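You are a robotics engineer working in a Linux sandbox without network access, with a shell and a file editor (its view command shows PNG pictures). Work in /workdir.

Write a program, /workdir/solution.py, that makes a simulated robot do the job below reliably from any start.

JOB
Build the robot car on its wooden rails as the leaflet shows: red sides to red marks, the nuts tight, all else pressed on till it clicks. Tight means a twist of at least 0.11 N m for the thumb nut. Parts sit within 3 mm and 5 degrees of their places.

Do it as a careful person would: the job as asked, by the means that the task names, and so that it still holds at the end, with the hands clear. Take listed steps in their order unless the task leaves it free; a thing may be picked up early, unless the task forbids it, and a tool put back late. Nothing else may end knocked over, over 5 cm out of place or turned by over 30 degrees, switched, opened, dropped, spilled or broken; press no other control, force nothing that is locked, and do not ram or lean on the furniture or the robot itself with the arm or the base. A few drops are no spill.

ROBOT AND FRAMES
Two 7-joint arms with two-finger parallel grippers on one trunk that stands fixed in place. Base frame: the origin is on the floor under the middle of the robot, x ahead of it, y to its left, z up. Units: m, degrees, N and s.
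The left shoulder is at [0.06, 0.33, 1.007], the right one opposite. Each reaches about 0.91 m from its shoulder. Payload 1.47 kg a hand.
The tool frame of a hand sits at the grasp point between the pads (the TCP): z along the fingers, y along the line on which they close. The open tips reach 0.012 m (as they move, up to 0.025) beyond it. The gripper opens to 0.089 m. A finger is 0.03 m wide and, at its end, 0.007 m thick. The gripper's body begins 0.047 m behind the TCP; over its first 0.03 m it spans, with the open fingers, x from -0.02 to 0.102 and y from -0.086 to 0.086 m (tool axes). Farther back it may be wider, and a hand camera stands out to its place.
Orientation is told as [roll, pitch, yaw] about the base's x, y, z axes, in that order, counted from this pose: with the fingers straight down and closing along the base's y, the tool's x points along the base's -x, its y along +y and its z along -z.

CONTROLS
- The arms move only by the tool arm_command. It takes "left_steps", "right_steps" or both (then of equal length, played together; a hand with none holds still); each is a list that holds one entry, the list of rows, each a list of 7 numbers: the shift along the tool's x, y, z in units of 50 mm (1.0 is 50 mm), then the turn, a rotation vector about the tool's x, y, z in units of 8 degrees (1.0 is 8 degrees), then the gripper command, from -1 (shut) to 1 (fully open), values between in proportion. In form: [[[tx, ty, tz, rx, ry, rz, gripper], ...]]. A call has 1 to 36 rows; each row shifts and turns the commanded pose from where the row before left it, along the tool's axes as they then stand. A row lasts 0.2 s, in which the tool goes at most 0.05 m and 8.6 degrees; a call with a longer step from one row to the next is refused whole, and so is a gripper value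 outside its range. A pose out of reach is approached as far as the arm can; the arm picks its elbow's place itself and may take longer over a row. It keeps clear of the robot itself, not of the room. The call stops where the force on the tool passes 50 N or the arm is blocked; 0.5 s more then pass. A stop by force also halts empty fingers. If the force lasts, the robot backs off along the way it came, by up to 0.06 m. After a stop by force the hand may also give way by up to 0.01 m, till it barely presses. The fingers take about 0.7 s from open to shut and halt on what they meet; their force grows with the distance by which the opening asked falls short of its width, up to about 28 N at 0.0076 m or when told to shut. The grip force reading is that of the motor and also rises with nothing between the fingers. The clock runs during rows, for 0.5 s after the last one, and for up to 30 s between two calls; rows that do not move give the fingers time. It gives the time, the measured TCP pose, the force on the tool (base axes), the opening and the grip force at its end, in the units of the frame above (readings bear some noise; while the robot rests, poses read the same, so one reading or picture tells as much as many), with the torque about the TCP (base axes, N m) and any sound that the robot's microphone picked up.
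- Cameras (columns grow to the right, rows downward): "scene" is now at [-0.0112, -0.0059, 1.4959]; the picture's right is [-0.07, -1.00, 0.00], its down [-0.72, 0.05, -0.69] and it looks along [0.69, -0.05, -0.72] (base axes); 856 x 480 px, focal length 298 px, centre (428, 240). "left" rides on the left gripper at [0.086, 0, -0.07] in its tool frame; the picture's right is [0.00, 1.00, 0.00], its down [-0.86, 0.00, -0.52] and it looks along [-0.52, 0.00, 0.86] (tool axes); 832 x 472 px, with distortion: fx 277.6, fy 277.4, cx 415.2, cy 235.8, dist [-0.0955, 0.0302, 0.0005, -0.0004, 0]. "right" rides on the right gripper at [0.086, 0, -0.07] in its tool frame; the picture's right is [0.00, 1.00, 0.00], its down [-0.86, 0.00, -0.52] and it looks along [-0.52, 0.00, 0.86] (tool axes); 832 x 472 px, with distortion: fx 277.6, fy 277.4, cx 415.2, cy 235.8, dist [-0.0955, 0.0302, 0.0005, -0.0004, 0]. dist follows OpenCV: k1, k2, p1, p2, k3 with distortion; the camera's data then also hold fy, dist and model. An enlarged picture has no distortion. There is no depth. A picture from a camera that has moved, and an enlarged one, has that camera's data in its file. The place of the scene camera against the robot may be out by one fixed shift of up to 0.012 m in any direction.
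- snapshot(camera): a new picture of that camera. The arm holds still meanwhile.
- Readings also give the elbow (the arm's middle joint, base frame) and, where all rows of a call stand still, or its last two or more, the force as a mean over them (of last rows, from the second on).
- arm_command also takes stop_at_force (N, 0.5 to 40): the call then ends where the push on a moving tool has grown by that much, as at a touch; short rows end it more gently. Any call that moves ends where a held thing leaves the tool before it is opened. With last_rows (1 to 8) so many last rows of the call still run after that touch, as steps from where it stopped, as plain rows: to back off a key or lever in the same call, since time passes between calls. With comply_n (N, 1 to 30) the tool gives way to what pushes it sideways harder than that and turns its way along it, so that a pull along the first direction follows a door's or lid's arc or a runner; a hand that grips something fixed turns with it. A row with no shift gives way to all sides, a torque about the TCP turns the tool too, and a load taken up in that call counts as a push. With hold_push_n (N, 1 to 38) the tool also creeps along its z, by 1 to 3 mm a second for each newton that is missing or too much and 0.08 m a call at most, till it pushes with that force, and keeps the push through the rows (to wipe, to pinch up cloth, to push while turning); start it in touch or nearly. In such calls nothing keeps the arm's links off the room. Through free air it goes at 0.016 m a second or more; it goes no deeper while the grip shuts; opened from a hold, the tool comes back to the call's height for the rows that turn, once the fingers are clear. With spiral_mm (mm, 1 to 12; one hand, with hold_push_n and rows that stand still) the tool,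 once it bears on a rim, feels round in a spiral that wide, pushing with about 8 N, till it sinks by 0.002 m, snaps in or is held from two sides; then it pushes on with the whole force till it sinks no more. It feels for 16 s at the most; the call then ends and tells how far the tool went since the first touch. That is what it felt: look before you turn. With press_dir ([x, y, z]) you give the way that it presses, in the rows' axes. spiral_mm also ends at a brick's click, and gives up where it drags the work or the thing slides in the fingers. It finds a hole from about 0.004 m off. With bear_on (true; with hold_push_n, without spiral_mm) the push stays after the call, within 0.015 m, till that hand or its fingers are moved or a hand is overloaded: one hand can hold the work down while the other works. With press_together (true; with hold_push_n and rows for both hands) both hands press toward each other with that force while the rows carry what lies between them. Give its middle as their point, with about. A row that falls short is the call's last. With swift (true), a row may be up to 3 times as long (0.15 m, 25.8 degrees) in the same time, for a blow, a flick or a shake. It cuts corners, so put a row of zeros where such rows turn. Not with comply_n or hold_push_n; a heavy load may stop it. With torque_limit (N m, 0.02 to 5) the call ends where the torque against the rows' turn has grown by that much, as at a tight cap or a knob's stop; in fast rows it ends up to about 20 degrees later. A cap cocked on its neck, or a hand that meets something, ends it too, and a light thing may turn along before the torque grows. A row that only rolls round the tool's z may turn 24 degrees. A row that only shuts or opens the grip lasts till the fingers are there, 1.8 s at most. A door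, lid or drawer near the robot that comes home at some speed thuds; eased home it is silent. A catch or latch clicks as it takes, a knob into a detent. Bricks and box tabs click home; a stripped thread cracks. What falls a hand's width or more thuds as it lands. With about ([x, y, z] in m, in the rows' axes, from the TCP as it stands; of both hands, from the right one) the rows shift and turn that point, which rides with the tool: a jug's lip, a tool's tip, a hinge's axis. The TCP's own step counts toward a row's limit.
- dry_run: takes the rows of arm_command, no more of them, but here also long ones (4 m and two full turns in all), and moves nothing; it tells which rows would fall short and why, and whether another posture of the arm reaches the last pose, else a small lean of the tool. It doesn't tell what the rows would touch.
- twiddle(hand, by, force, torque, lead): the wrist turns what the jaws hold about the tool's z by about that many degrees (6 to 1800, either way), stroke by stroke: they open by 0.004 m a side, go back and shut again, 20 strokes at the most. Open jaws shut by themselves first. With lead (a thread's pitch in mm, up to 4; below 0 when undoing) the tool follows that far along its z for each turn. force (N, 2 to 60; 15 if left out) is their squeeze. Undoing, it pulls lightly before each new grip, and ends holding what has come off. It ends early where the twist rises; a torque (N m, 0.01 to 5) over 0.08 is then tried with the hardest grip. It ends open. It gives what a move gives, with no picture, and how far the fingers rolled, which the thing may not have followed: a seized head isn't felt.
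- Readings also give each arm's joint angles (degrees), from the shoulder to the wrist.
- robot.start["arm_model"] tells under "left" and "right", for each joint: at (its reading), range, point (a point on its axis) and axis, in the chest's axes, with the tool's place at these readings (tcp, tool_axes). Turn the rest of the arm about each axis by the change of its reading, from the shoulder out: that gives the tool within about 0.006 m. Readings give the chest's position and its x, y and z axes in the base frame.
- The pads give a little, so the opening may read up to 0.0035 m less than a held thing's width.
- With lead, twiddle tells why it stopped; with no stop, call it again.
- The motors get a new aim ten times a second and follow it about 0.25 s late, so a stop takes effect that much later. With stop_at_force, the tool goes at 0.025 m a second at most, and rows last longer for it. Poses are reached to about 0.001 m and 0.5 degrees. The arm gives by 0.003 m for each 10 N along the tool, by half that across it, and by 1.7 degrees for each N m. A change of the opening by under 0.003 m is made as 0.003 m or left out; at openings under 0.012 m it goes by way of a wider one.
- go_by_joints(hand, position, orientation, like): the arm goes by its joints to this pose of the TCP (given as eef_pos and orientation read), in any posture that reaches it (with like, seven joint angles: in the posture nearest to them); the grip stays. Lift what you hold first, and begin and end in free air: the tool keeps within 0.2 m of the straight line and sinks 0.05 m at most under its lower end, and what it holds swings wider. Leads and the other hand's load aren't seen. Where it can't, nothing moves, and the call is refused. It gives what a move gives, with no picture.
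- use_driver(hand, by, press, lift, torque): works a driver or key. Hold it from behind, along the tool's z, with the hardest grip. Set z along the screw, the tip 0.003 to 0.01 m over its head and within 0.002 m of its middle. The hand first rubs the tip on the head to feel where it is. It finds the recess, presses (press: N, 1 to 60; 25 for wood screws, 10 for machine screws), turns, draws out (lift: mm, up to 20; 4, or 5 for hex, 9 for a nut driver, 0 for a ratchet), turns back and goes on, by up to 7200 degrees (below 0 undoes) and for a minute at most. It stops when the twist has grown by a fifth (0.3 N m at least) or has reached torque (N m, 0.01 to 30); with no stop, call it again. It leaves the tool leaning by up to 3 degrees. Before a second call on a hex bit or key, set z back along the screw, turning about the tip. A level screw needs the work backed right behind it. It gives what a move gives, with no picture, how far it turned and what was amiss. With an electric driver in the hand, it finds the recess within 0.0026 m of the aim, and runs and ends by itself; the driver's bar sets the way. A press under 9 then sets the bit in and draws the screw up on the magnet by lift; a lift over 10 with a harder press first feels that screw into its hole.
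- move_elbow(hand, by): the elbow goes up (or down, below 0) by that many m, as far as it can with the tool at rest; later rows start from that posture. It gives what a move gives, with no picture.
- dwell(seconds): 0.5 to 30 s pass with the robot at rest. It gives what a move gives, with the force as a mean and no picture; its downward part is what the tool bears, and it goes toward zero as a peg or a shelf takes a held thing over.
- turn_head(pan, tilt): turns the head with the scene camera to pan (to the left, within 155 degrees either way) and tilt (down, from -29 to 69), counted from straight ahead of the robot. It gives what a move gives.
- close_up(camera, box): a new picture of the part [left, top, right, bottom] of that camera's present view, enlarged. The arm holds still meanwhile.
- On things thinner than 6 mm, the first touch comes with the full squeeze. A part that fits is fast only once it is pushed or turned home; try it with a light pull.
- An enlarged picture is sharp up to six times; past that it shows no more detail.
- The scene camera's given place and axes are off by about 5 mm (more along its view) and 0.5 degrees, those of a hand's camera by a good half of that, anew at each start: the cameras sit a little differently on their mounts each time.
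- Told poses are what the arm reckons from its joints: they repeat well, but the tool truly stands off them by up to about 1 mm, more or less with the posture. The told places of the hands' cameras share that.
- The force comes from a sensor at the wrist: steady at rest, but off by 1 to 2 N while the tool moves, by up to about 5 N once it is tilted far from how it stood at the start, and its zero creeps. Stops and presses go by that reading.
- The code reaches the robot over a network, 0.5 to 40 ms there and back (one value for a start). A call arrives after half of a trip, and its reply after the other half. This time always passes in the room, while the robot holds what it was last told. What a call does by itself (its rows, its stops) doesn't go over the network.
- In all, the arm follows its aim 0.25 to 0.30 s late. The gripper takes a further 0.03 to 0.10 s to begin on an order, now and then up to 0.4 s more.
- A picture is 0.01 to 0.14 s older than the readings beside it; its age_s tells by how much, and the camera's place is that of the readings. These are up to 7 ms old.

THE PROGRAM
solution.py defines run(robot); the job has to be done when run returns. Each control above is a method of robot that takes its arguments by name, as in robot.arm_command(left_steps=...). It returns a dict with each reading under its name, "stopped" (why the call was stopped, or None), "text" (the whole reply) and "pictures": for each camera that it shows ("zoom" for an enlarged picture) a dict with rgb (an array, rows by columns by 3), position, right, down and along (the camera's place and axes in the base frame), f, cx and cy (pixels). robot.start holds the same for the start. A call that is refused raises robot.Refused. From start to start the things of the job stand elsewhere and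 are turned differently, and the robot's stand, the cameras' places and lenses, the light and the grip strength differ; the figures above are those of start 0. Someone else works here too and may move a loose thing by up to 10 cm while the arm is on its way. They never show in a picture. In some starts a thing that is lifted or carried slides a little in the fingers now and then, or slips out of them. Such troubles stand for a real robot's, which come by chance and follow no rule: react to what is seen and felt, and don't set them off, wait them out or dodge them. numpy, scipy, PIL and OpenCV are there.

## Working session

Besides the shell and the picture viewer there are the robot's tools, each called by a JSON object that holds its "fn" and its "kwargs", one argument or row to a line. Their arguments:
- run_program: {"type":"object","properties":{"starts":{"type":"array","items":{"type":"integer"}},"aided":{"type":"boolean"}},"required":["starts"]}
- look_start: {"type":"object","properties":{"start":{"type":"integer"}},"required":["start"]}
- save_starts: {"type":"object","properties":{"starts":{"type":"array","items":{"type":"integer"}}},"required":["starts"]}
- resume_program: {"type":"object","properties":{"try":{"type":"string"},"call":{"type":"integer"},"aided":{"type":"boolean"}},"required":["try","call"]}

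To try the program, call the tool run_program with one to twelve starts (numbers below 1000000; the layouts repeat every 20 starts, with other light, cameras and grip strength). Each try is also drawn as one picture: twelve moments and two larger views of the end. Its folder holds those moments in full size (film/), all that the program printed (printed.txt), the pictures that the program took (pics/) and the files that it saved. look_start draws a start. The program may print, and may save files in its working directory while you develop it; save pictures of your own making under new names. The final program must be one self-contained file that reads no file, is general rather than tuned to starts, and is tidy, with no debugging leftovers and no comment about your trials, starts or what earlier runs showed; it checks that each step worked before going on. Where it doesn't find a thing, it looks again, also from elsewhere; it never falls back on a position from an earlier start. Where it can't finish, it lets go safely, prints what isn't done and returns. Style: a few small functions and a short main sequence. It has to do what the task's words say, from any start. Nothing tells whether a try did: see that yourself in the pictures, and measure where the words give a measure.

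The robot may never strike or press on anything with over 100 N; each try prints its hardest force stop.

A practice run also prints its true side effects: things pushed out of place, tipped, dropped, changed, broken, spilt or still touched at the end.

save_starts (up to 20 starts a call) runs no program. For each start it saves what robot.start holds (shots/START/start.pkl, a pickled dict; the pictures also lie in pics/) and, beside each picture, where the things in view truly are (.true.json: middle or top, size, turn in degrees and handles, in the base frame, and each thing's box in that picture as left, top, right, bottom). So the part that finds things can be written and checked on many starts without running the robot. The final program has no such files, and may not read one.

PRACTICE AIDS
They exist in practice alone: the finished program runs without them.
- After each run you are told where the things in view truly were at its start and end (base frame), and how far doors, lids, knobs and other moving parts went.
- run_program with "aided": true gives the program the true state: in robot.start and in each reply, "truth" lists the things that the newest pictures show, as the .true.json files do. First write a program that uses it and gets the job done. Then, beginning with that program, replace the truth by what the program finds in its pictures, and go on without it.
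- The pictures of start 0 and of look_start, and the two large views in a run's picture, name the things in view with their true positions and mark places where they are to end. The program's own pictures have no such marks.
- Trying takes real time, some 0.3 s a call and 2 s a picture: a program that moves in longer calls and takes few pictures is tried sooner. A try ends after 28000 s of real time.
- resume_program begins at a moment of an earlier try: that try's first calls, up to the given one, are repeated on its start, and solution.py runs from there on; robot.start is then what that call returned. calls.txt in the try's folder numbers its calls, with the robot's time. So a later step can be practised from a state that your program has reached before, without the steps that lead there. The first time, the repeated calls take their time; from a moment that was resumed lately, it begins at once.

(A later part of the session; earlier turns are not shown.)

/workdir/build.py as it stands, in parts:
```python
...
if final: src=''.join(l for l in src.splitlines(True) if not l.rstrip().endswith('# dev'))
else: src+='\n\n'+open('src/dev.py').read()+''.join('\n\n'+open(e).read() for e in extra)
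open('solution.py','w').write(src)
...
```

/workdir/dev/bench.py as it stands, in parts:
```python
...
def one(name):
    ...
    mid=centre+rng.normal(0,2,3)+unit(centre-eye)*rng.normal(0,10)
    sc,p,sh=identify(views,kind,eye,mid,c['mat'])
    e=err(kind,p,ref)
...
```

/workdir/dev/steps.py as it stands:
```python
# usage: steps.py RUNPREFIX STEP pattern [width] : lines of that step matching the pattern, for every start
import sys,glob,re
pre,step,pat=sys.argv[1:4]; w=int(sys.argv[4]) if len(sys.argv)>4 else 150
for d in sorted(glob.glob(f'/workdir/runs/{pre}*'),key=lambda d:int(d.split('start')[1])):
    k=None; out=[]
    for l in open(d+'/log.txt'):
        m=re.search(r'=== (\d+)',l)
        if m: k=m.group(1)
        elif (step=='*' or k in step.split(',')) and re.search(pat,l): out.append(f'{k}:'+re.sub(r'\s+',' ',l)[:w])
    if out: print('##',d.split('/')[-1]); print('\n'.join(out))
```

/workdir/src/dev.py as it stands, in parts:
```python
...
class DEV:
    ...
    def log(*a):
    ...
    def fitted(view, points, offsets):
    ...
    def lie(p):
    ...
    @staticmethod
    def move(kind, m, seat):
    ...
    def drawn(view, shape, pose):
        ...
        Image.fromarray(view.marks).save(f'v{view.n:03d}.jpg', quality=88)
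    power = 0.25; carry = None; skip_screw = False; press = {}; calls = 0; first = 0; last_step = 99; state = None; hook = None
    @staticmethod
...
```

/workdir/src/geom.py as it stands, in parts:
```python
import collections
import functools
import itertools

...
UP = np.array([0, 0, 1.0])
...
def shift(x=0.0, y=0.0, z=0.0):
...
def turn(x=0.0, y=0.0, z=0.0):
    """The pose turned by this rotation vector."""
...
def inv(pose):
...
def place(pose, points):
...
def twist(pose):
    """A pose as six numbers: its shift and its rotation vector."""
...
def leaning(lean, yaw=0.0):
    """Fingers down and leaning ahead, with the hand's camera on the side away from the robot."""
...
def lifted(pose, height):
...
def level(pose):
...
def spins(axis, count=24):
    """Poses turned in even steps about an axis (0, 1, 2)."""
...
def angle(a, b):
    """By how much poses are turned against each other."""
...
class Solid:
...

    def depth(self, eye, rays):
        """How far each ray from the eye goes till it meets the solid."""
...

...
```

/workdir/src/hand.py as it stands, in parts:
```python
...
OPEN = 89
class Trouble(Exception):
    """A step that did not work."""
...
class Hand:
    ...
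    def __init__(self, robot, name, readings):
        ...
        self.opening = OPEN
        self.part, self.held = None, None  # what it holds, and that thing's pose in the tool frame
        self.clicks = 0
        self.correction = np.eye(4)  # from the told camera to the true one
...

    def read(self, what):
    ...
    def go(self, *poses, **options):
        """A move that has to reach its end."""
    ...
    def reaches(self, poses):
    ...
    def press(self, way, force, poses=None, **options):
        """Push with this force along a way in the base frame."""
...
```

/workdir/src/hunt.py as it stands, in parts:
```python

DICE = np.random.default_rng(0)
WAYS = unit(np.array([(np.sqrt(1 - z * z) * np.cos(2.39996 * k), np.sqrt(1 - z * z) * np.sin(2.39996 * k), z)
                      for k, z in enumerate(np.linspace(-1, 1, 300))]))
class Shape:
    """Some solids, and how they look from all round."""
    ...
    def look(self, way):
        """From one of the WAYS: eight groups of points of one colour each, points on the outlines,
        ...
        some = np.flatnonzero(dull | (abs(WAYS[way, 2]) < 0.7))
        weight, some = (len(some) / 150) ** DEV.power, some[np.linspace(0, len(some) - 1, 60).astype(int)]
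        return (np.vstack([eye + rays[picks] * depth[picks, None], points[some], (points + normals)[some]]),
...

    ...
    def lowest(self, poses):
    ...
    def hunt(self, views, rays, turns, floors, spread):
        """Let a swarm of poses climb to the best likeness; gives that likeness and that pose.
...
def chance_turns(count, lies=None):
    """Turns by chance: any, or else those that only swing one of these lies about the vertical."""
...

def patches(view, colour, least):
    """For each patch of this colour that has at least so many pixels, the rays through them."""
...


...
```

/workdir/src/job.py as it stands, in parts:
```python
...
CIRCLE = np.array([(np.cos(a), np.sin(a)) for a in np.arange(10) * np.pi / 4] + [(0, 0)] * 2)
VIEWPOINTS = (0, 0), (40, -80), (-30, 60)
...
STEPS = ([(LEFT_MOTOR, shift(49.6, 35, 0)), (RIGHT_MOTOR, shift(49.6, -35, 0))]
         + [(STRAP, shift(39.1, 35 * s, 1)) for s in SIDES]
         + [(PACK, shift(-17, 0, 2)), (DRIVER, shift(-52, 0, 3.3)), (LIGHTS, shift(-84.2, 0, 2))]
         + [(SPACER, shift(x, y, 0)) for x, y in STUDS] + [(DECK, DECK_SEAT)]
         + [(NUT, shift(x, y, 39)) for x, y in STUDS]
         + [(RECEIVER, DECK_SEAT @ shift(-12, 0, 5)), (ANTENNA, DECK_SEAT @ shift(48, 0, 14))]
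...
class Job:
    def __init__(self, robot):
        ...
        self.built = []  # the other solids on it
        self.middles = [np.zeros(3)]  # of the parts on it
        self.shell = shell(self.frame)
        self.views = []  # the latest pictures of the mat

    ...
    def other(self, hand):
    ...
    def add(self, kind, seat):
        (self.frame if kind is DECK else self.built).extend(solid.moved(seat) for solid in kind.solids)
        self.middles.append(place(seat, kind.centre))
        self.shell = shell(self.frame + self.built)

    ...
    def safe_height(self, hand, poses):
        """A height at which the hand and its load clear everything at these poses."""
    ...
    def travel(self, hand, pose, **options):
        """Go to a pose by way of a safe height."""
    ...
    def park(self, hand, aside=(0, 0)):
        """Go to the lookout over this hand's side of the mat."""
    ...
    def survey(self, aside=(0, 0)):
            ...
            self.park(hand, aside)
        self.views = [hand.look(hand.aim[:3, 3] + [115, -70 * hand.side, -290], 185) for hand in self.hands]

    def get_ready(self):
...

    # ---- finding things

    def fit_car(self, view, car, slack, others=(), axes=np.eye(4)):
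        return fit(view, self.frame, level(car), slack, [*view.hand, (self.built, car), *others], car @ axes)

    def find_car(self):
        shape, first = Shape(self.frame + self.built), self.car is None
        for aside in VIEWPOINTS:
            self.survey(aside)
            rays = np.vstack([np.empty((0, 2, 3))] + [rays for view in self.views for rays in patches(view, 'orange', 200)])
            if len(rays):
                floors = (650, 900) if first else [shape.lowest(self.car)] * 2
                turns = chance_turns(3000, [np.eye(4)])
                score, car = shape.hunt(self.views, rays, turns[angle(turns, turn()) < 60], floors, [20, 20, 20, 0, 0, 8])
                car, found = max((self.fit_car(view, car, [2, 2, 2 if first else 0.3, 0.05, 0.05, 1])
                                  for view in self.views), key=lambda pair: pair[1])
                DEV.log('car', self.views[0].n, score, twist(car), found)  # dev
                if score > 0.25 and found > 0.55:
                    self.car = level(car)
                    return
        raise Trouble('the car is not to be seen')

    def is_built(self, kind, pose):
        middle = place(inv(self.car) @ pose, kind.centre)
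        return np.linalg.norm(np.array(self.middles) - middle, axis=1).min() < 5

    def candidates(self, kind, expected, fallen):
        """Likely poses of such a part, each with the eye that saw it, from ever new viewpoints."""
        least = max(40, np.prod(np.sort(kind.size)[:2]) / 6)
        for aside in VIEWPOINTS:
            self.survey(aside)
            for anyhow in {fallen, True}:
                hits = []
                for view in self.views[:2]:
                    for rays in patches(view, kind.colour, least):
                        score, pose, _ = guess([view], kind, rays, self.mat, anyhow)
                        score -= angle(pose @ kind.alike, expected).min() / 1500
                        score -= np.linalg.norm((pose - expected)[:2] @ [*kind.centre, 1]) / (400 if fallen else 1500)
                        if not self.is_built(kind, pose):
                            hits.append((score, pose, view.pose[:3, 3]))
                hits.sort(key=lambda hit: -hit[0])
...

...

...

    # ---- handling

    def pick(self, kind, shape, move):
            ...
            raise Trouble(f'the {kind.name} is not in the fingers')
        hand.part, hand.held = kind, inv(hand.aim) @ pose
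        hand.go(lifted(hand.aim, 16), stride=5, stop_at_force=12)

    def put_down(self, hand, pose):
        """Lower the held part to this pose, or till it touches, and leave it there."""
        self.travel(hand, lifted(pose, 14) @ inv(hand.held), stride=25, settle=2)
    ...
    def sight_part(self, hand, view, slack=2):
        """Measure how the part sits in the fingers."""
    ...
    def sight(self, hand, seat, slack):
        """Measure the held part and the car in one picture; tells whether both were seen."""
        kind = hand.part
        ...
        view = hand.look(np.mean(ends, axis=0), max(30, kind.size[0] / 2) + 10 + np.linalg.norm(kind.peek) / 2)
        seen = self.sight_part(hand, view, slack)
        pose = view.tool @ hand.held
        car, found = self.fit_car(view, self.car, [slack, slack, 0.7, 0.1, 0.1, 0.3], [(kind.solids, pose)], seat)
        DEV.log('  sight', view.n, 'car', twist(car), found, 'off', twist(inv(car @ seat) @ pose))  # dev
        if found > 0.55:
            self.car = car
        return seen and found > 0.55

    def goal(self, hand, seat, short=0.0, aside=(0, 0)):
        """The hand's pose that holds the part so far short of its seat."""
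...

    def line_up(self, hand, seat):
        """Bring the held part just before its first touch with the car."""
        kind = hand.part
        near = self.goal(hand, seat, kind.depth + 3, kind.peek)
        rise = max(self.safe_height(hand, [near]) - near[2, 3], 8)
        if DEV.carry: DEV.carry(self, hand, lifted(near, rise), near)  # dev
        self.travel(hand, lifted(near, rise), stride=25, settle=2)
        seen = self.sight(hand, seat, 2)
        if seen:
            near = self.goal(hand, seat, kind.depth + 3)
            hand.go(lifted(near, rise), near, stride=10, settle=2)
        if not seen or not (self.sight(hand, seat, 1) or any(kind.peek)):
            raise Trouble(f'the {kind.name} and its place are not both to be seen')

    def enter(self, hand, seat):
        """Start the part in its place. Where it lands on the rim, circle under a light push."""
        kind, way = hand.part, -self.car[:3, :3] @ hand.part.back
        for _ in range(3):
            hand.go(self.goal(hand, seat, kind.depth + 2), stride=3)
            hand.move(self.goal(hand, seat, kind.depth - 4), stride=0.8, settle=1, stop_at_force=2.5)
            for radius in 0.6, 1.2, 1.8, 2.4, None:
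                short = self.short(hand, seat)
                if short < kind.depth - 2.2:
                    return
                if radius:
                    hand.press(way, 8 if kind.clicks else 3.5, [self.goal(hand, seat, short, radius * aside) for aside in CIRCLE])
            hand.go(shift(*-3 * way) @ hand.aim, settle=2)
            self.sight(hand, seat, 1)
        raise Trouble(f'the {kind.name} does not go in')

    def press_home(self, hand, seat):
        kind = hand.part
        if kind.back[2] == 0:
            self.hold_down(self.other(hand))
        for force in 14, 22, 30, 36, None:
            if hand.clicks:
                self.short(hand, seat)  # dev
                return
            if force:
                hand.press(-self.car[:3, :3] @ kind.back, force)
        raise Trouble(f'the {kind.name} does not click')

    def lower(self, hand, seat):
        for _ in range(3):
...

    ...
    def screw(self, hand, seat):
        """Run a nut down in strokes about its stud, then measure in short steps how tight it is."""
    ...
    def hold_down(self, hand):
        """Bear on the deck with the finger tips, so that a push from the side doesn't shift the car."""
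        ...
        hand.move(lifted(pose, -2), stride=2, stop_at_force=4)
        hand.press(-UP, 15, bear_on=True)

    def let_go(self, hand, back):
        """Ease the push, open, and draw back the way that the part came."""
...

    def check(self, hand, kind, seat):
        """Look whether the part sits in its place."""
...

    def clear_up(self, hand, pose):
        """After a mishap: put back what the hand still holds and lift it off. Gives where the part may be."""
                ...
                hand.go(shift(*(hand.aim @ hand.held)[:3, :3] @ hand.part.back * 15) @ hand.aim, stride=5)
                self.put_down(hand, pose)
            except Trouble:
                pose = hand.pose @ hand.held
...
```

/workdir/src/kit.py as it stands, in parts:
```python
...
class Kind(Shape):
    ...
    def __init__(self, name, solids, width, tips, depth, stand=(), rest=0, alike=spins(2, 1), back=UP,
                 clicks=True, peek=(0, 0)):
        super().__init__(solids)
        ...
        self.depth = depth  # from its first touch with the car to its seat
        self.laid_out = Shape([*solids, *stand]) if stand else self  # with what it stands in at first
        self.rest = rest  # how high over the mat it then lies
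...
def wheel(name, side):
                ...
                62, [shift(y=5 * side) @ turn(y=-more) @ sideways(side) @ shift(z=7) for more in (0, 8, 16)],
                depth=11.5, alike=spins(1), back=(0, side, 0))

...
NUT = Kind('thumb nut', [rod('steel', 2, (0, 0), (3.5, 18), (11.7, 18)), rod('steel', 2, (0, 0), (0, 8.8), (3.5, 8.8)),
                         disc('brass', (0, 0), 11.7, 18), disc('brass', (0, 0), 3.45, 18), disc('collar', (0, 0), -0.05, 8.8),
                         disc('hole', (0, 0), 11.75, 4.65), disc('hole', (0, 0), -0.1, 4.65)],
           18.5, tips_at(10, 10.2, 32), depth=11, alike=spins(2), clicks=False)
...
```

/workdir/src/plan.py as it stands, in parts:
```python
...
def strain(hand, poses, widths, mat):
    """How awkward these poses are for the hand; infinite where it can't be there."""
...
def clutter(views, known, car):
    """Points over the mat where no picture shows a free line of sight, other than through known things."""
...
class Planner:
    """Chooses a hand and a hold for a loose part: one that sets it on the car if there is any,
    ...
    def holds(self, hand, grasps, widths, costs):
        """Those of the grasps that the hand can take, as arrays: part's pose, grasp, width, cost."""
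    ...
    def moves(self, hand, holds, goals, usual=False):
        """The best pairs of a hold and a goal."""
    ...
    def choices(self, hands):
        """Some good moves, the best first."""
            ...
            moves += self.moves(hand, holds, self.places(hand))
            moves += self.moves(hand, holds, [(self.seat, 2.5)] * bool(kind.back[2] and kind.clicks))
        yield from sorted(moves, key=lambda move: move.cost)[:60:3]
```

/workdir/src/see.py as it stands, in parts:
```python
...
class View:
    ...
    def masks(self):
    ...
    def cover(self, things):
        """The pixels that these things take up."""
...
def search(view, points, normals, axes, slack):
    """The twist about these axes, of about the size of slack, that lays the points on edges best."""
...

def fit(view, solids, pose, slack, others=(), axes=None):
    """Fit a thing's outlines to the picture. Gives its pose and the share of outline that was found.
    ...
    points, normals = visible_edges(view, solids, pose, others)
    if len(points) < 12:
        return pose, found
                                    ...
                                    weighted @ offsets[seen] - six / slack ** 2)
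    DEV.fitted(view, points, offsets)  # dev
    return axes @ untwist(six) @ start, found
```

```bash
cd /workdir; cat > dev/ins.py <<'E'
# per step: sequence of shorts and press results
import sys,glob,re
for d in sorted(glob.glob(f'/workdir/runs/{sys.argv[1]}*')):
    k=None; out={}
    for l in open(d+'/log.txt'):
        m=re.search(r'=== (\d+)',l)
        if m: k=int(m.group(1))
        if len(sys.argv)>2 and str(k) not in sys.argv[2].split(','): continue
        m=re.search(r'short \[(.*)\]',l)
        if m: v=m.group(1).split(); out.setdefault(k,[]).append(f'{float(v[1 if k>17 else 2]):.1f}')
        m=re.search(r"hold_push_n': ([\d.]+)\} \[(.*?)\]",l)
        if m: v=m.group(2).split(); out.setdefault(k,[]).append(f"<{m.group(1)}N{'*' if 'snap' in l else ''}>")
        if 'stop_at_force' in l: out.setdefault(k,[]).append('!')
        if 'TROUBLE' in l: out.setdefault(k,[]).append('TROUBLE')
    print('##',d.split('/')[-1],' | '.join(f"{k}: {' '.join(v)}" for k,v in out.items()))
E
python3 dev/ins.py 029 | cut -c1-1500; python3 dev/steps.py 029_start5 2,4,5,6,16,17 'hold_push' 100
```

```text
## 029_start4 0: 5.1 5.1 2.0 2.0 | 1: 5.0 5.0 1.7 1.7 | 2: 4.0 <14N> <22N*> 0.1 | 3: 4.0 <14N> <22N*> 0.3 | 4: TROUBLE ! 8.6 <8N> 5.9 <14N> <22N*> -1.6 | 5: 1.5 <14N> <22N*> -1.4 | 6: 2.4 <14N> <22N*> -1.0 | 7: 46.4 46.4 2.7 2.7 | 8: 45.9 45.9 ! 21.2 ! 8.5 ! ! | 9: 46.4 46.4 2.0 2.0 ! | 10: ! 49.3 <3.5N> 26.4 26.4 2.0 2.0 | 11: 9.6 9.6 1.7 1.7 | 12: ! 9.4 <3.5N> 4.6 4.6 4.6 4.6 | 13: 7.3 7.3 3.2 3.2 | 14: 7.3 7.3 ! 5.9 ! 5.9 ! ! | 15: 7.7 7.7 ! 5.7 ! 5.7 ! ! | 16: ! TROUBLE ! ! 8.7 <8N> -0.4 <14N> <22N> <30N> <36N> TROUBLE ! ! ! 10.2 <8N> 9.9 <8N> 10.1 <8N> 10.2 <8N> 1.1 <14N> <22N*> -0.3 | 17: 3.8 <14N*> 1.1 | 18: 9.5 <8N> 8.5 ! <14N> <22N> <30N> <36N> TROUBLE ! ! 12.7 <8N>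 -2.1 ! <14N> <22N> <30N> <36N> TROUBLE ! ! 12.0 <8N> -2.3 ! <14N> <22N> <30N> <36N> TROUBLE ! ! 12.7 <8N> -1.8 ! <14N> <22N> <30N> <36N> TROUBLE ! 13.8 <8N> -2.3 ! <14N> <22N> <30N> <36N> TROUBLE !
## 029_start5 0: 5.0 5.0 1.5 1.5 | 1: 4.9 4.9 2.0 2.0 | 2: 3.8 <14N> <22N*> -0.1 | 3: 3.4 <14N> <22N*> 0.1 | 4: ! 7.9 <8N> 5.0 <14N> <22N*> -3.2 | 5: ! 3.6 <8N> -0.1 <14N> <22N*> -0.6 | 6: 2.4 <14N> <22N*> -0.8 | 7: ! 48.2 <3.5N> 35.3 35.3 ! 33.4 2.8 | 8: 45.7 45.7 1.6 1.6 | 9: 45.6 45.6 2.4 2.4 ! | 10: 45.4 45.4 2.9 2.9 | 11: 10.3 10.3 2.2 2.2 ! | 12: 7.2 7.2 ! 5.5 5.5 ! | 13: 7.1 7.1 4.4 4.4 ! | 14: 7.0 7.0 4.9 4.9 | 15: ! 12.4 <3.5N> 5.4 5.4 5.4 5.4 ! | 16: 6.4 <14N> <22N*> -0.1 | 17: 4.3 <14N> <22N*> 0.8 | 18: 8.0 ! <14N> <22N*> -0.1 | 19: ! -11.3 <8N> -9.6 <8N> -0.3 ! <14N> <22N*> 2.1
## 029_start5
2:[143] l {'hold_push_n': 14} [754.99 -21.86 825.14] F [-7.8 3.2 16.3] T [ 0.17 0.24 -0.01] gap 30.8 {
2:[145] l {'hold_push_n': 22} [755.19 -21.76 825.04] F [-12.4 5.8 22.8] T [0.26 0.34 0.04] gap 30.8 {'
4:[225] r {'hold_push_n': 8} [698.91 -55.04 829.81] F [-4.3 -2.7 6.9] T [0.05 0.15 0.05] gap 56.0 {} 
4:[227] r {'hold_push_n': 14} [699.31 -54.84 827.11] F [-6.9 -4.1 10.9] T [0.06 0.17 0.05] gap 56.0 {}
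4:[229] r {'hold_push_n': 22} [699.61 -54.84 821.51] F [-13.3 -6.4 22.3] T [-0.08 0.16 0.02] gap 56.0 
5:[270] l {'hold_push_n': 8} [664.95 -56.18 817.36] F [-3.5 1.9 7.2] T [ 0.23 0.15 -0.03] gap 42.0 {} 
5:[272] l {'hold_push_n': 14} [664.85 -56.28 816.56] F [-5.1 2.5 13.6] T [ 0.22 0.14 -0.04] gap 42.0 {
5:[274] l {'hold_push_n': 22} [664.85 -56.38 816.86] F [-10.5 6.2 22.8] T [ 0.37 0.23 -0.05] gap 42.0 
6:[316] r {'hold_push_n': 14} [637.66 -55.15 817.1 ] F [-6.6 -2.9 14.7] T [-0.06 0.26 -0.01] gap 76.0 
6:[318] r {'hold_push_n': 22} [637.66 -55.25 817. ] F [-9.3 -5.1 21.8] T [-0.13 0.17 0.07] gap 76.0 {'
16:[730] l {'hold_push_n': 14} [716.82 -56.71 866.63] F [-5.4 3.4 13.9] T [0.26 0.14 0.02] gap 24.0 {} 
16:[731] l {'hold_push_n': 22} [717.02 -56.61 865.53] F [-9.7 6.4 22. ] T [0.4 0.25 0.03] gap 24.0 {'he
17:[774] r {'hold_push_n': 14} [781.51 -55.62 883.98] F [-3.6 -1.8 14.2] T [-0.03 0.02 0.03] gap 8.0 {}
17:[776] r {'hold_push_n': 22} [781.11 -55.62 883.18] F [-8. -3.8 22.1] T [-0.08 0.05 0.02] gap 8.0 {'h
```

```bash
cd /workdir; python3 dev/steps.py 029_start5 19 'look|grip|slid|sight|short|hold_push|stop_at' 150; python3 dev/steps.py 029_start5 '*' 'sight|check' 130 | awk 'NR>1' | sed 's/car \[[^]]*\]//' | cut -c1-90 | paste - - | head -30
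```

```text
## 029_start5
19:[859] look 152 [0.27 0.48 0.73] 0.7 
19:[862] gripped 62.4 62.0 28.1 [-1.4 0.1 0.7] [0.19 0.16 0.08] 
19:[866] slid 153 [ 0.42 -0.1 -0.57 -0.12 2.28 -1.39] [0.9] 
19:[866] sight 153 car [720.29 -56.83 783.13 -0.05 0.02 -0.46] 0.86 off [ -0.5 -15.03 84.89 -2.61 0.4 0.35] 
19:[870] slid 154 [-0.14 -0.04 0.14 0.01 0.18 0.02] [0.85] 
19:[870] sight 154 car [720.4 -56.69 783.75 -0.02 -0. -0.35] 0.7 off [ 0.39 -14.86 -0.56 -0.32 -0.35 0. ] 
19:[874] r {'stop_at_force': 2.5} [ 772.34 -142.24 806.82] F [-0.4 -1.1 -0.1] T [ 0.04 -0.1 0.02] gap 62.4 in row 8 (right hand): the force on the tool c
19:[874] short [ 1.01 -11.31 0.13] 
19:[877] r {'hold_push_n': 8} [ 773.54 -140.34 806.82] F [-0.6 -7.4 0.7] T [-0.02 -0.09 0. ] gap 62.4 {} 
19:[877] short [ 2.23 -9.55 0.07] 
19:[880] r {'hold_push_n': 8} [ 771.14 -131.14 806.02] F [-0.3 -7.2 -0.5] T [-0.07 -0.14 0.06] gap 62.4 {} 
19:[880] short [-0.22 -0.33 -0.7 ] 
19:[887] l {'stop_at_force': 4} [716.74 -19.46 846.82] F [-0.3 -0.7 1.3] T [0.08 0.01 0.08] gap 0.0 in row 8 (left hand): the force on the tool changed b
19:[889] l {'hold_push_n': 15, 'bear_on': True} [717.04 -19.66 846.42] F [-6.2 1.8 14.8] T [0.18 0.1 0.07] gap 0.0 {} 
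19:[891] r {'hold_push_n': 14} [ 772.64 -129.84 805.22] F [ -4.7 -13.9 0.7] T [-0.11 -0.07 0.18] gap 62.4 {} 
19:[893] r {'hold_push_n': 22} [ 772.64 -128.34 806.12] F [-10.2 -22.1 4.4] T [-0.21 0.11 0.27] gap 62.0 {'heard': 'snap'} 
19:[893] short [ 1.23 2.13 -0.77] 
0:[54] sight 13  0.85 off [ 0.33 1.29 63.2 0.17 0.56 0.15] 	0:[57] sight 14  0.84 off [-0.37 0.05 12.05 0.15 0.11 -0.42] 
0:[68] check 15 [ 0.4 -0.11 0.26 0.1 0.14 0.17] 1.0  0.9 	1:[93] sight 21  0.89 off [-0.55 -0.45 64.28 -0.09 0.13 -0.15] 
1:[96] sight 22  0.87 off [ 0.59 0.45 11.64 -0.16 0.3 0.04] 	1:[106] check 23 [ 0.54 0.26 0.56 0.07 -0.05 -0.14] 0.99  0.93 
2:[135] sight 29  0.89 off [-0.62 0.56 63.29 -0.25 0.84 -0.26] 	2:[138] sight 30  0.82 off [-0.07 0.35 10.85 0.24 -0. -0.09] 
3:[177] sight 36  0.85 off [-1.13 -0.01 64.54 -0.32 0.35 -0.01] 	3:[180] sight 37  0.83 off [ 1.02 0.31 11.97 0.03 -0.11 -0.03] 
4:[216] sight 43  1.0 off [-1.54 -0.21 61.12 0.2 0.06 0.06] 	4:[219] sight 44  0.98 off [ 0.13 -0.15 12.4 -0.33 0.22 0.07] 
5:[260] sight 50  0.93 off [-0.27 0.75 61.14 -0.71 0.6 -0.42] 	5:[264] sight 51  0.82 off [-0.23 0.1 8.05 0.14 -0.16 -0.43] 
6:[307] sight 57  0.82 off [-0.56 0.72 61.58 -0.05 0.24 -0.08] 	6:[310] sight 58  0.93 off [-0.67 0.12 9.77 -0.06 0.16 0.03] 
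7:[354] sight 64  0.72 off [-0.53 0.5 63.55 -0.04 -0.11 -0.17] 	7:[356] sight 65  0.84 off [ 0.06 -0.16 53.08 -0.05 -0.1 0.69] 
7:[371] check 66 [-0.07 0.36 1.71 -0.46 0.15 -0.02] 0.97  0.66 	8:[396] sight 72  0.92 off [-0.04 -0.98 62.55 -0.18 -1.57 -0.22] 
8:[398] sight 73  0.92 off [-0.17 0.59 52.53 0.08 0.1 -0.15] 	8:[410] check 74 [-0.08 0.08 1.57 -0.07 0.12 -0. ] 1.0  0.87 
9:[436] sight 80  0.99 off [ 0.3 0.52 64.53 0.13 -0.2 -0.03] 	9:[438] sight 81  0.99 off [ 0.17 0.46 53.19 0.13 -0.29 0.02] 
9:[450] check 82 [-0.12 -0.3 -0.07 0.41 -0.07 0. ] 0.97  0.99 	10:[475] sight 88  0.96 off [-0.38 -0.79 65.33 0.25 -0.47 -0.31] 
10:[478] sight 89  0.99 off [ 0.55 0.49 52.89 -0.29 -0.4 0.26] 	10:[489] check 90 [-0.03 0.06 0.37 -0.22 0.04 0.02] 1.0  0.99 
11:[514] sight 96  0.92 off [-68.72 0.72 25.02 -0.18 0.48 -0.24] 	11:[518] sight 97  0.0 off [-0.06 -0.09 17.16 0.13 -0.29 0.16] 
11:[528] check 98 [-0.56 -0.54 0.8 -0.16 0.58 0.19] 1.0  0.64 	12:[557] sight 104  0.8 off [-0.11 -0.63 27.33 0.21 1.75 0.24] 
12:[559] sight 105  0.78 off [-0.48 -0.53 14.46 -0.02 0.19 -0.19] 	13:[596] sight 111  0.75 off [-1.7 0.34 25.79 -0.1 1.98 0.03] 
13:[599] sight 112  0.96 off [ 0.29 -0.42 14.21 0.22 0.25 -0.09] 	14:[639] sight 118  1.0 off [ 0.26 0.57 26.53 -0.11 0.71 0.2 ] 
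14:[641] sight 119  1.0 off [ 0.32 0.33 14.2 0.35 0.1 0.26] 	15:[680] sight 125  0.88 off [ 0.32 -0.08 26.03 0.05 -0.09 -0.41] 
15:[682] sight 126  0.88 off [ 0.21 -0.12 14.08 0.02 0.16 -0.02] 	16:[722] sight 132  0.99 off [ 1.19 0.56 22.77 0.17 -0.11 -0.44] 
16:[724] sight 133  1.0 off [-0.06 0.1 13.46 0.24 -0.22 0.06] 	17:[766] sight 139  0.94 off [ -1.36 -31.29 23.37 0.07 0.11 -0.42] 
17:[768] sight 140  0.95 off [ 0.01 -0.13 11.76 0.06 0.04 0.1 ] 	18:[809] sight 146  0.93 off [ 0.26 15.66 84.19 0.2 0.36 -0.06] 
18:[813] sight 147  0.68 off [-0.3 14.68 -1.67 0.22 -0.12 0.07] 	19:[866] sight 153  0.86 off [ -0.5 -15.03 84.89 -2.61 0.4 0.35] 
19:[870] sight 154  0.7 off [ 0.39 -14.86 -0.56 -0.32 -0.35 0. ] 	
```

```bash
cd /workdir; python3 - <<'E'
s=open('src/hunt.py').read()
a=s.index("def patches(")
s=s[:a]+'''def patches(view, colour, least, known):
    """For each patch of this colour that has so many pixels and is not a known thing's, the rays through it."""
    same = [([solid for solid in solids if solid.colour == colour], pose) for solids, pose in known]
    mask = view.masks[colour] & ~cv2.dilate(view.cover(view.hand + same), np.ones((5, 5)))
    count, labels, stats, _ = cv2.connectedComponentsWithStats(cv2.morphologyEx(mask, cv2.MORPH_OPEN, np.ones((4, 4))))
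    return [view.rays(np.argwhere(labels == k)[:, ::-1]) for k in range(1, count) if stats[k, 4] > least]


def guess(views, kind, rays, mat, heights, effort=1):
    """Such a part on these rays: as it was laid out or else, where heights are given, lying on the
    mat or anyhow between those heights over it. The usual gets an allowance."""
    size = 2 + kind.size.max() / 12
    flat, free = [size, size, 0, 0, 0, 20], [size, size, size, 20, 20, 20]
    ways = [(0.08, kind.laid_out, chance_turns(200 * effort, [np.eye(4)]), [kind.rest] * 2, flat),
            (0.06, kind, chance_turns(300 * effort, kind.lies), [0, 0], flat),
            (0, kind, chance_turns(800 * effort), heights, free)]
    found = []
    for allowance, shape, turns, floors, spread in ways[:1] if heights is None else ways:
        score, pose = shape.hunt(views, rays, turns, mat + np.array(floors), spread)
        found.append(Find(score + allowance, pose, shape, views))
    DEV.guess = [round(float(f[0]), 2) for f in found]  # dev
    return max(found, key=lambda find: find.score)


def identify(views, kind, find, mat):
    """A thorough guess in new pictures at a part found before; a second one starts where the first ends."""
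    heights = ANY_HEIGHT
    for effort in 2, 4:
        eye, middle = find.views[0].pose[:3, 3], place(find.pose, kind.centre)
        rays = np.array([(eye, middle + miss) for miss in DICE.normal(0, 3, (200, 3))])
        again = guess(views, kind, rays, mat, heights, effort)
        find = again if find.views is not views or again.score > find.score else find
        heights = np.fmax(place(find.pose, kind.centre)[2] - mat - [0.6 * kind.size.max(), 0.2 * kind.size.min()], -2)
    return find
'''
s=s.replace('''DICE = np.random.default_rng(0)
''','''Find = collections.namedtuple('Find', 'score pose shape views')
ANY_HEIGHT = -2, 85
DICE = np.random.default_rng(0)
''')
s=s.replace("(len(some) / 150) ** DEV.power","(len(some) / 150) ** 0.25")
open('src/hunt.py','w').write(s)

s=open('src/geom.py').read()
s=s.replace('''    def depth(self, eye, rays):''','''    def holds(self, point):
        return (self.planes @ [*point, 1]).max() < 1.5

    def depth(self, eye, rays):''')
open('src/geom.py','w').write(s)

s=open('src/see.py').read()
s=s.replace("def fit(view, solids, pose, slack, others=(), axes=None):","def fit(view, solids, pose, slack, others=(), axes=None, least=12):")
s=s.replace("if len(points) < 12:","if len(points) < least:")
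s=s.replace("    DEV.fitted(view, points, offsets)  # dev","    DEV.fitted(view, points, offsets); DEV.count = len(points)  # dev")
open('src/see.py','w').write(s)

s=open('src/kit.py').read()
s=s.replace("clicks=True, peek=(0, 0)):","clicks=True, peek=(0, 0), lead=2.4):")
s=s.replace('''        self.laid_out =''','''        self.started = depth - lead  # so near its seat it has surely gone in
        self.laid_out =''')
s=s.replace("depth=11.5, alike=spins(1)","depth=11.5, lead=6, alike=spins(1)")
open('src/kit.py','w').write(s)

s=open('src/plan.py').read()
s=s.replace("""            moves += self.moves(hand, holds, [(self.seat, 2.5)] * bool(kind.back[2] and kind.clicks))""","""            if kind.back[2] and kind.clicks:
                moves += self.moves(hand, holds, [(self.seat, 7 if kind.lies[:, 2, 2].max() > 0.9 else 2)])""")
open('src/plan.py','w').write(s)

s=open('src/job.py').read()
a=s.index("    # ---- finding things"); b=s.index("    # ---- handling")
s=s[:a]+'''    # ---- finding things

    def fit_car(self, view, car, slack, others=(), axes=np.eye(4)):
        return fit(view, self.frame, level(car), slack, [*view.hand, (self.built, car), *others], car @ axes, 50)

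    def find_car(self):
        shape, first = Shape(self.frame + self.built), self.car is None
        for aside in VIEWPOINTS:
            self.survey(aside)
            rays = [rays for view in self.views for rays in patches(view, 'orange', 200, [])]
            if rays:
                floors = (650, 900) if first else [shape.lowest(self.car)] * 2
                turns = chance_turns(3000, [np.eye(4)])
                score, car = shape.hunt(self.views, np.vstack(rays), turns[angle(turns, turn()) < 60], floors, [20, 20, 20, 0, 0, 8])
                car, found = max((self.fit_car(view, car, [2, 2, 2 if first else 0.3, 0.05, 0.05, 1])
                                  for view in self.views), key=lambda pair: pair[1])
                DEV.log('car', self.views[0].n, score, twist(car), found)  # dev
                if score > 0.25 and found > 0.55:
                    self.car = level(car)
                    return
        raise Trouble('the car is not to be seen')

    def is_loose(self, kind, pose):
        core = place(inv(self.car) @ pose, kind.solids[0].middle)
        return not any(solid.holds(core) for solid in self.built)

    def candidates(self, kind, expected, fallen, heights):
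        """What the lookouts show that may be such a part, the likeliest first."""
        def doubt(find):
            away = np.linalg.norm((find.pose - expected)[:2] @ [*kind.centre, 1])
            return away / (400 if fallen else 1500) + angle(find.pose @ kind.alike, expected).min() / 1500 - find.score

        least = max(40, np.prod(np.sort(kind.size)[:2]) / 6)
        finds = [guess([view], kind, rays, self.mat, heights)
                 for view in self.views for rays in patches(view, kind.colour, least, [self.whole])]
        finds = sorted((find for find in finds if find.score > 0.3 and self.is_loose(kind, find.pose)), key=doubt)
        DEV.log('find', kind.name, self.views[0].n, len(finds), *[f'{f.score:.2f}{place(f.pose, kind.centre).round()}' for f in finds[:4]])  # dev
        return finds[:2 if heights is None else 5]

    def inspect(self, kind, find):
        """Measure a part in two pictures from over it."""
        middle, views = place(find.pose, kind.centre), []
        hand = self.hands[int(middle[1] < self.car[1, 3])]
        self.park(self.other(hand))
        hand.opening = OPEN
        for back, aside in (70, 40), (30, -40):
            stands = [shift(middle[0] - back - 3 * more, np.clip(middle[1] + aside * hand.side, -400, 400), 0)
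                      @ leaning(26 + more) for more in (0, 8, 16, 24)]
            stands = np.array([lifted(stand, self.safe_height(hand, [stand]) + 15) for stand in stands])
            self.travel(hand, stands[np.argmax(strain(hand, lifted(stands, -70), OPEN, 0) < np.inf)], settle=2)
            views.append(hand.look(middle, kind.size.max() / 2 + 30))
        find = identify(views, kind, find, self.mat)
        DEV.log(' inspect', views[0].n, DEV.guess, place(find.pose, kind.centre), DEV.lie(find.pose), find.score); [DEV.drawn(v, find.shape, find.pose) for v in views]  # dev
        return find

    def find(self, kind, expected, fallen):
        """Look for a loose part of this kind, from ever new viewpoints."""
        enough = 0.57 if kind.size.max() < 50 else 0.47  # small things have more look-alikes
        for aside in VIEWPOINTS:
            self.survey(aside)
            for heights in (None, ANY_HEIGHT)[fallen:]:
                for find in self.candidates(kind, expected, fallen, heights):
                    find = self.inspect(kind, find)
                    if find.score > enough and self.is_loose(kind, find.pose):
                        return find
        raise Trouble(f'no {kind.name} is to be seen')

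'''+s[b:]
s=s.replace('''        self.views = [hand.look(hand.aim[:3, 3] + [115, -70 * hand.side, -290], 185) for hand in self.hands]''','''        self.views = [hand.look(hand.aim[:3, 3] + [115, -70 * hand.side, -290], 185) for hand in self.hands if not hand.part]''')
s=s.replace("        self.middles = [np.zeros(3)]  # of the parts on it\n","").replace("        self.middles.append(place(seat, kind.centre))\n","")
s=s.replace('''        hand.part, hand.held = kind, inv(hand.aim) @ pose
        hand.go(lifted(hand.aim, 16), stride=5, stop_at_force=12)
''','''        hand.part, hand.held = kind, inv(hand.aim) @ pose

    def lift(self, hand):
        hand.go(lifted(hand.aim, 16), stride=5, stop_at_force=12)
''')
s=s.replace('''        """Measure the held part and the car in one picture; tells whether both were seen."""''','''        """Measure the held part and the car in one picture; tells whether the car was seen."""''')
s=s.replace('''        seen = self.sight_part(hand, view, slack)
''','''        if not self.sight_part(hand, view, slack):
            raise Trouble(f'the {kind.name} does not sit in the fingers as it should')
''')
s=s.replace("'car', twist(car), found, 'off'","'car', twist(car), found, DEV.count, 'off'")
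s=s.replace("        return seen and found > 0.55\n","        return found > 0.55\n")
a=s.index("    def line_up("); b=s.index("    def lower(")
s=s[:a]+'''    def line_up(self, hand, seat):
        """Bring the held part just before its first touch with the car."""
        kind = hand.part
        for _ in range(3):
            near = self.goal(hand, seat, kind.depth + 3, kind.peek)
            rise = max(self.safe_height(hand, [near]) - near[2, 3], 8)
            if DEV.carry: DEV.carry(self, hand, lifted(near, rise), near)  # dev
            self.travel(hand, lifted(near, rise), stride=25, settle=2)
            if self.sight(hand, seat, 2):
                near = self.goal(hand, seat, kind.depth + 3)
                hand.go(lifted(near, rise), near, stride=10, settle=2)
                return self.sight(hand, seat, 1)
            self.find_car()
        raise Trouble(f'the place of the {kind.name} is not to be seen')

    def draw_back(self, hand, seat):
        hand.move(self.goal(hand, seat, hand.part.depth + 4), stride=3, settle=2, stop_at_force=15)

    def enter(self, hand, seat):
        """Start the part in its place. Where it lands on the rim, circle under a light push."""
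        kind, way = hand.part, -self.car[:3, :3] @ hand.part.back
        for _ in range(3):
            hand.go(self.goal(hand, seat, kind.depth + 2), stride=3)
            hand.move(self.goal(hand, seat, kind.started - 1.6), stride=0.8, settle=1, stop_at_force=2.5)
            for radius in 0.6, 1.2, 1.8, 2.4, None:
                short = self.short(hand, seat)
                if short < kind.started:
                    return
                if radius:
                    hand.press(way, 8 if kind.clicks else 3.5, [self.goal(hand, seat, short, radius * aside) for aside in CIRCLE])
            self.draw_back(hand, seat)
            self.sight(hand, seat, 1.5)
        raise Trouble(f'the {kind.name} does not go in')

    def press_home(self, hand, seat):
        kind, forces = hand.part, [14, 22, 28, 35]
        if not kind.back[2]:
            self.hold_down(self.other(hand))
            forces.pop()
        while forces and not hand.clicks and self.short(hand, seat) > -5:
            hand.press(-self.car[:3, :3] @ kind.back, forces.pop(0))
        self.short(hand, seat)  # dev
        if not hand.clicks:
            self.draw_back(hand, seat)
            raise Trouble(f'the {kind.name} does not click')

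'''+s[b:]
s=s.replace("hand.press(-UP, 15, bear_on=True)","hand.press(-UP, 20, bear_on=True)")
a=s.index("    def check(");
s=s[:a]+'''    def sits(self, kind, pose, seat, short=0.0):
        """Whether the part is in its place, or at most so far short of it."""
        off = inv(self.car @ seat) @ pose @ kind.alike
        miss = off[:, :3, 3] - np.clip(off[:, :3, 3] @ kind.back, 0, short)[:, None] * kind.back
        return ((np.linalg.norm(miss, axis=1) < 2.7) & (angle(off, turn()) < (4 if len(off) < 3 else 8.5))).any()

    def check(self, hand, kind, seat):
        """Look whether the part sits in its place."""
        view = hand.look(place(self.car @ seat, kind.centre), max(45, kind.size[0] / 2 + 10))
        car, seen = self.fit_car(view, self.car, [1, 1, 0.7, 0.1, 0.1, 0.3], [(kind.solids, self.car @ seat)], seat)
        self.car = car if seen > 0.55 else self.car
        pose, found = fit(view, kind.solids, self.car @ seat, [0.7, 0.7, 1.5, 1, 1, 1], [*view.hand, self.whole])
        DEV.log('  check', view.n, twist(inv(self.car @ seat) @ pose), found, 'car', twist(car), seen)  # dev
        if found < 0.55 or not self.sits(kind, pose, seat):
            raise Trouble(f'the {kind.name} does not sit in its place')

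    def fit_on(self, hand, seat):
        kind, hand.clicks = hand.part, 0
        if not self.sits(kind, hand.aim @ hand.held, seat, kind.started):
            self.lift(hand)
            self.line_up(hand, seat)
            self.enter(hand, seat)
        (self.press_home if kind.clicks else self.lower)(hand, seat)
        if DEV.skip_screw and kind is NUT: return self.let_go(hand, UP)  # dev
        if kind is NUT:
            self.screw(hand, seat)
        self.let_go(hand, self.car[:3, :3] @ kind.back)
        if not kind.clicks:
            self.check(hand, kind, seat)

    def clear_up(self, hand, pose):
        """After a mishap, put back what the hand still holds, and let go."""
        if hand.part and hand.holding:
            with contextlib.suppress(Trouble):
                self.put_down(hand, pose)
        if hand.part or hand.holding:
            self.let_go(hand, UP)

    def plan(self, kind, find, seat, failed):
        """The best move for this part that an arm can make, and whether it leads to the seat."""
        points = clutter(self.views + find.views, [self.whole, (find.shape.solids, find.pose)], self.car)
        planner = Planner(kind, find.pose, self.car @ seat, self.mat, place(self.car, self.shell), points, failed)
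        for move in planner.choices(self.hands):
            hand, start, end = move.hand, move.pose @ move.grasp, move.goal @ move.grasp
            DEV.move(kind, move, planner.seat)  # dev
            self.park(self.other(hand))
            if hand.reaches(hand.way([lifted(start, 70), start, lifted(start, 70), lifted(end, 60), end], 150, 30)):
                return move, move.goal is planner.seat
        raise Trouble(f'there is no way to take the {kind.name}')

    def do(self, kind, seat):
        """Fetch a part and fit it, however it lies and whatever befalls it on the way."""
        expected, fallen, failed = self.car @ shift(y=150 * np.sign(seat[1, 3])) @ seat, False, []
        for _ in range(16):
            find = self.find(kind, expected, fallen)
            if not kind.clicks and kind is not NUT and self.sits(kind, find.pose, seat):
                return self.add(kind, seat)
            try:
                move, direct = self.plan(kind, find, seat, failed)
                failed.append(move.pose @ move.grasp)
                self.pick(kind, find.shape, move)
                failed.pop()
                fallen = True
                if direct:
                    expected = move.goal
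                    self.fit_on(move.hand, seat)
                    return self.add(kind, seat)
                self.lift(move.hand)
                self.put_down(move.hand, move.goal)
                expected = move.goal
            except Trouble as trouble:
                DEV.log('TROUBLE', kind.name, trouble)  # dev
                for hand in self.hands:
                    expected = hand.pose @ hand.held if hand.part else expected
                    self.clear_up(hand, hand.source)
                self.find_car()
        raise Trouble('too many attempts')

    def stand_clear(self):
        for hand in self.hands:
            with contextlib.suppress(Trouble):
                self.clear_up(hand, hand.source)
                self.park(hand)


def run(robot):
    job, steps = Job(robot), list(STEPS)
    try:
        job.get_ready()
        while steps:
            job.do(*steps[0])
            del steps[0]
    except (Trouble, robot.Refused) as trouble:
        print(f'Stopped: {trouble}. Not fitted: {", ".join(kind.name for kind, _ in steps)}.')
    job.stand_clear()
'''
s=s.replace("def clear_up(self, hand, pose):","def clear_up(self, hand):").replace("                self.put_down(hand, pose)\n","                self.put_down(hand, hand.source)\n").replace("self.clear_up(hand, hand.source)","self.clear_up(hand)")
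s=s.replace("hand.part, hand.held = kind, inv(hand.aim) @ pose","hand.part, hand.held, hand.source = kind, inv(hand.aim) @ pose, pose")
open('src/job.py','w').write(s)
s=open('src/hand.py').read()
s=s.replace("""        self.part, self.held = None, None  # what it holds, and that thing's pose in the tool frame
""","""        self.part = None  # the kind of part that it holds
        self.held, self.source = None, None  # that part's pose in the tool frame, and where it lay
""")
open('src/hand.py','w').write(s)
s=open('src/geom.py').read()
s=s.replace("import functools\n","import contextlib\nimport functools\n")
open('src/geom.py','w').write(s)
s=open('src/dev.py').read()
s=s.replace("power = 0.25; ","count = 0; ")
s+='''    job.stand_clear()
'''
open('src/dev.py','w').write(s)
s=open('dev/bench.py').read()
s=s.replace("sc,p,sh=identify(views,kind,eye,mid,c['mat'])","import types; sc,p,sh,_=identify(views,kind,Find(0,shift(*mid-kind.centre),kind,[types.SimpleNamespace(pose=shift(*eye))]),c['mat']); DEV.guess1=''")
open('dev/bench.py','w').write(s)
E
python3 dev/go.py 19 dev/x_skip.py; python3 dev/bench.py 25_11:5 25_15:11 29_4:6: 29_4:17 
```

```text
BAD 25_11:5       motor driver  0.79 err 3.3  [0.39, 0.39, 0.79] up +z tilt 10 x@1 | up +z tilt 12 x@1 t 8
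    29_4:6:61     headlight bar 0.73 err 0.5  [0.73, 0.56, 0.68] up +z tilt 0 x@-0 | up +z tilt 0 x@0 t 7
    25_15:11      upper deck    0.70 err 1.4  [0.21, 0.26, 0.68] up +z tilt 40 x@2 | up +z tilt 40 x@2 t 8
    29_4:17:174   antenna       0.72 err 0.3  [0.72, 0.1, 0.54] up +z tilt 0 x@-1 | up +z tilt 0 x@-1 t 6
4 bad 1
```

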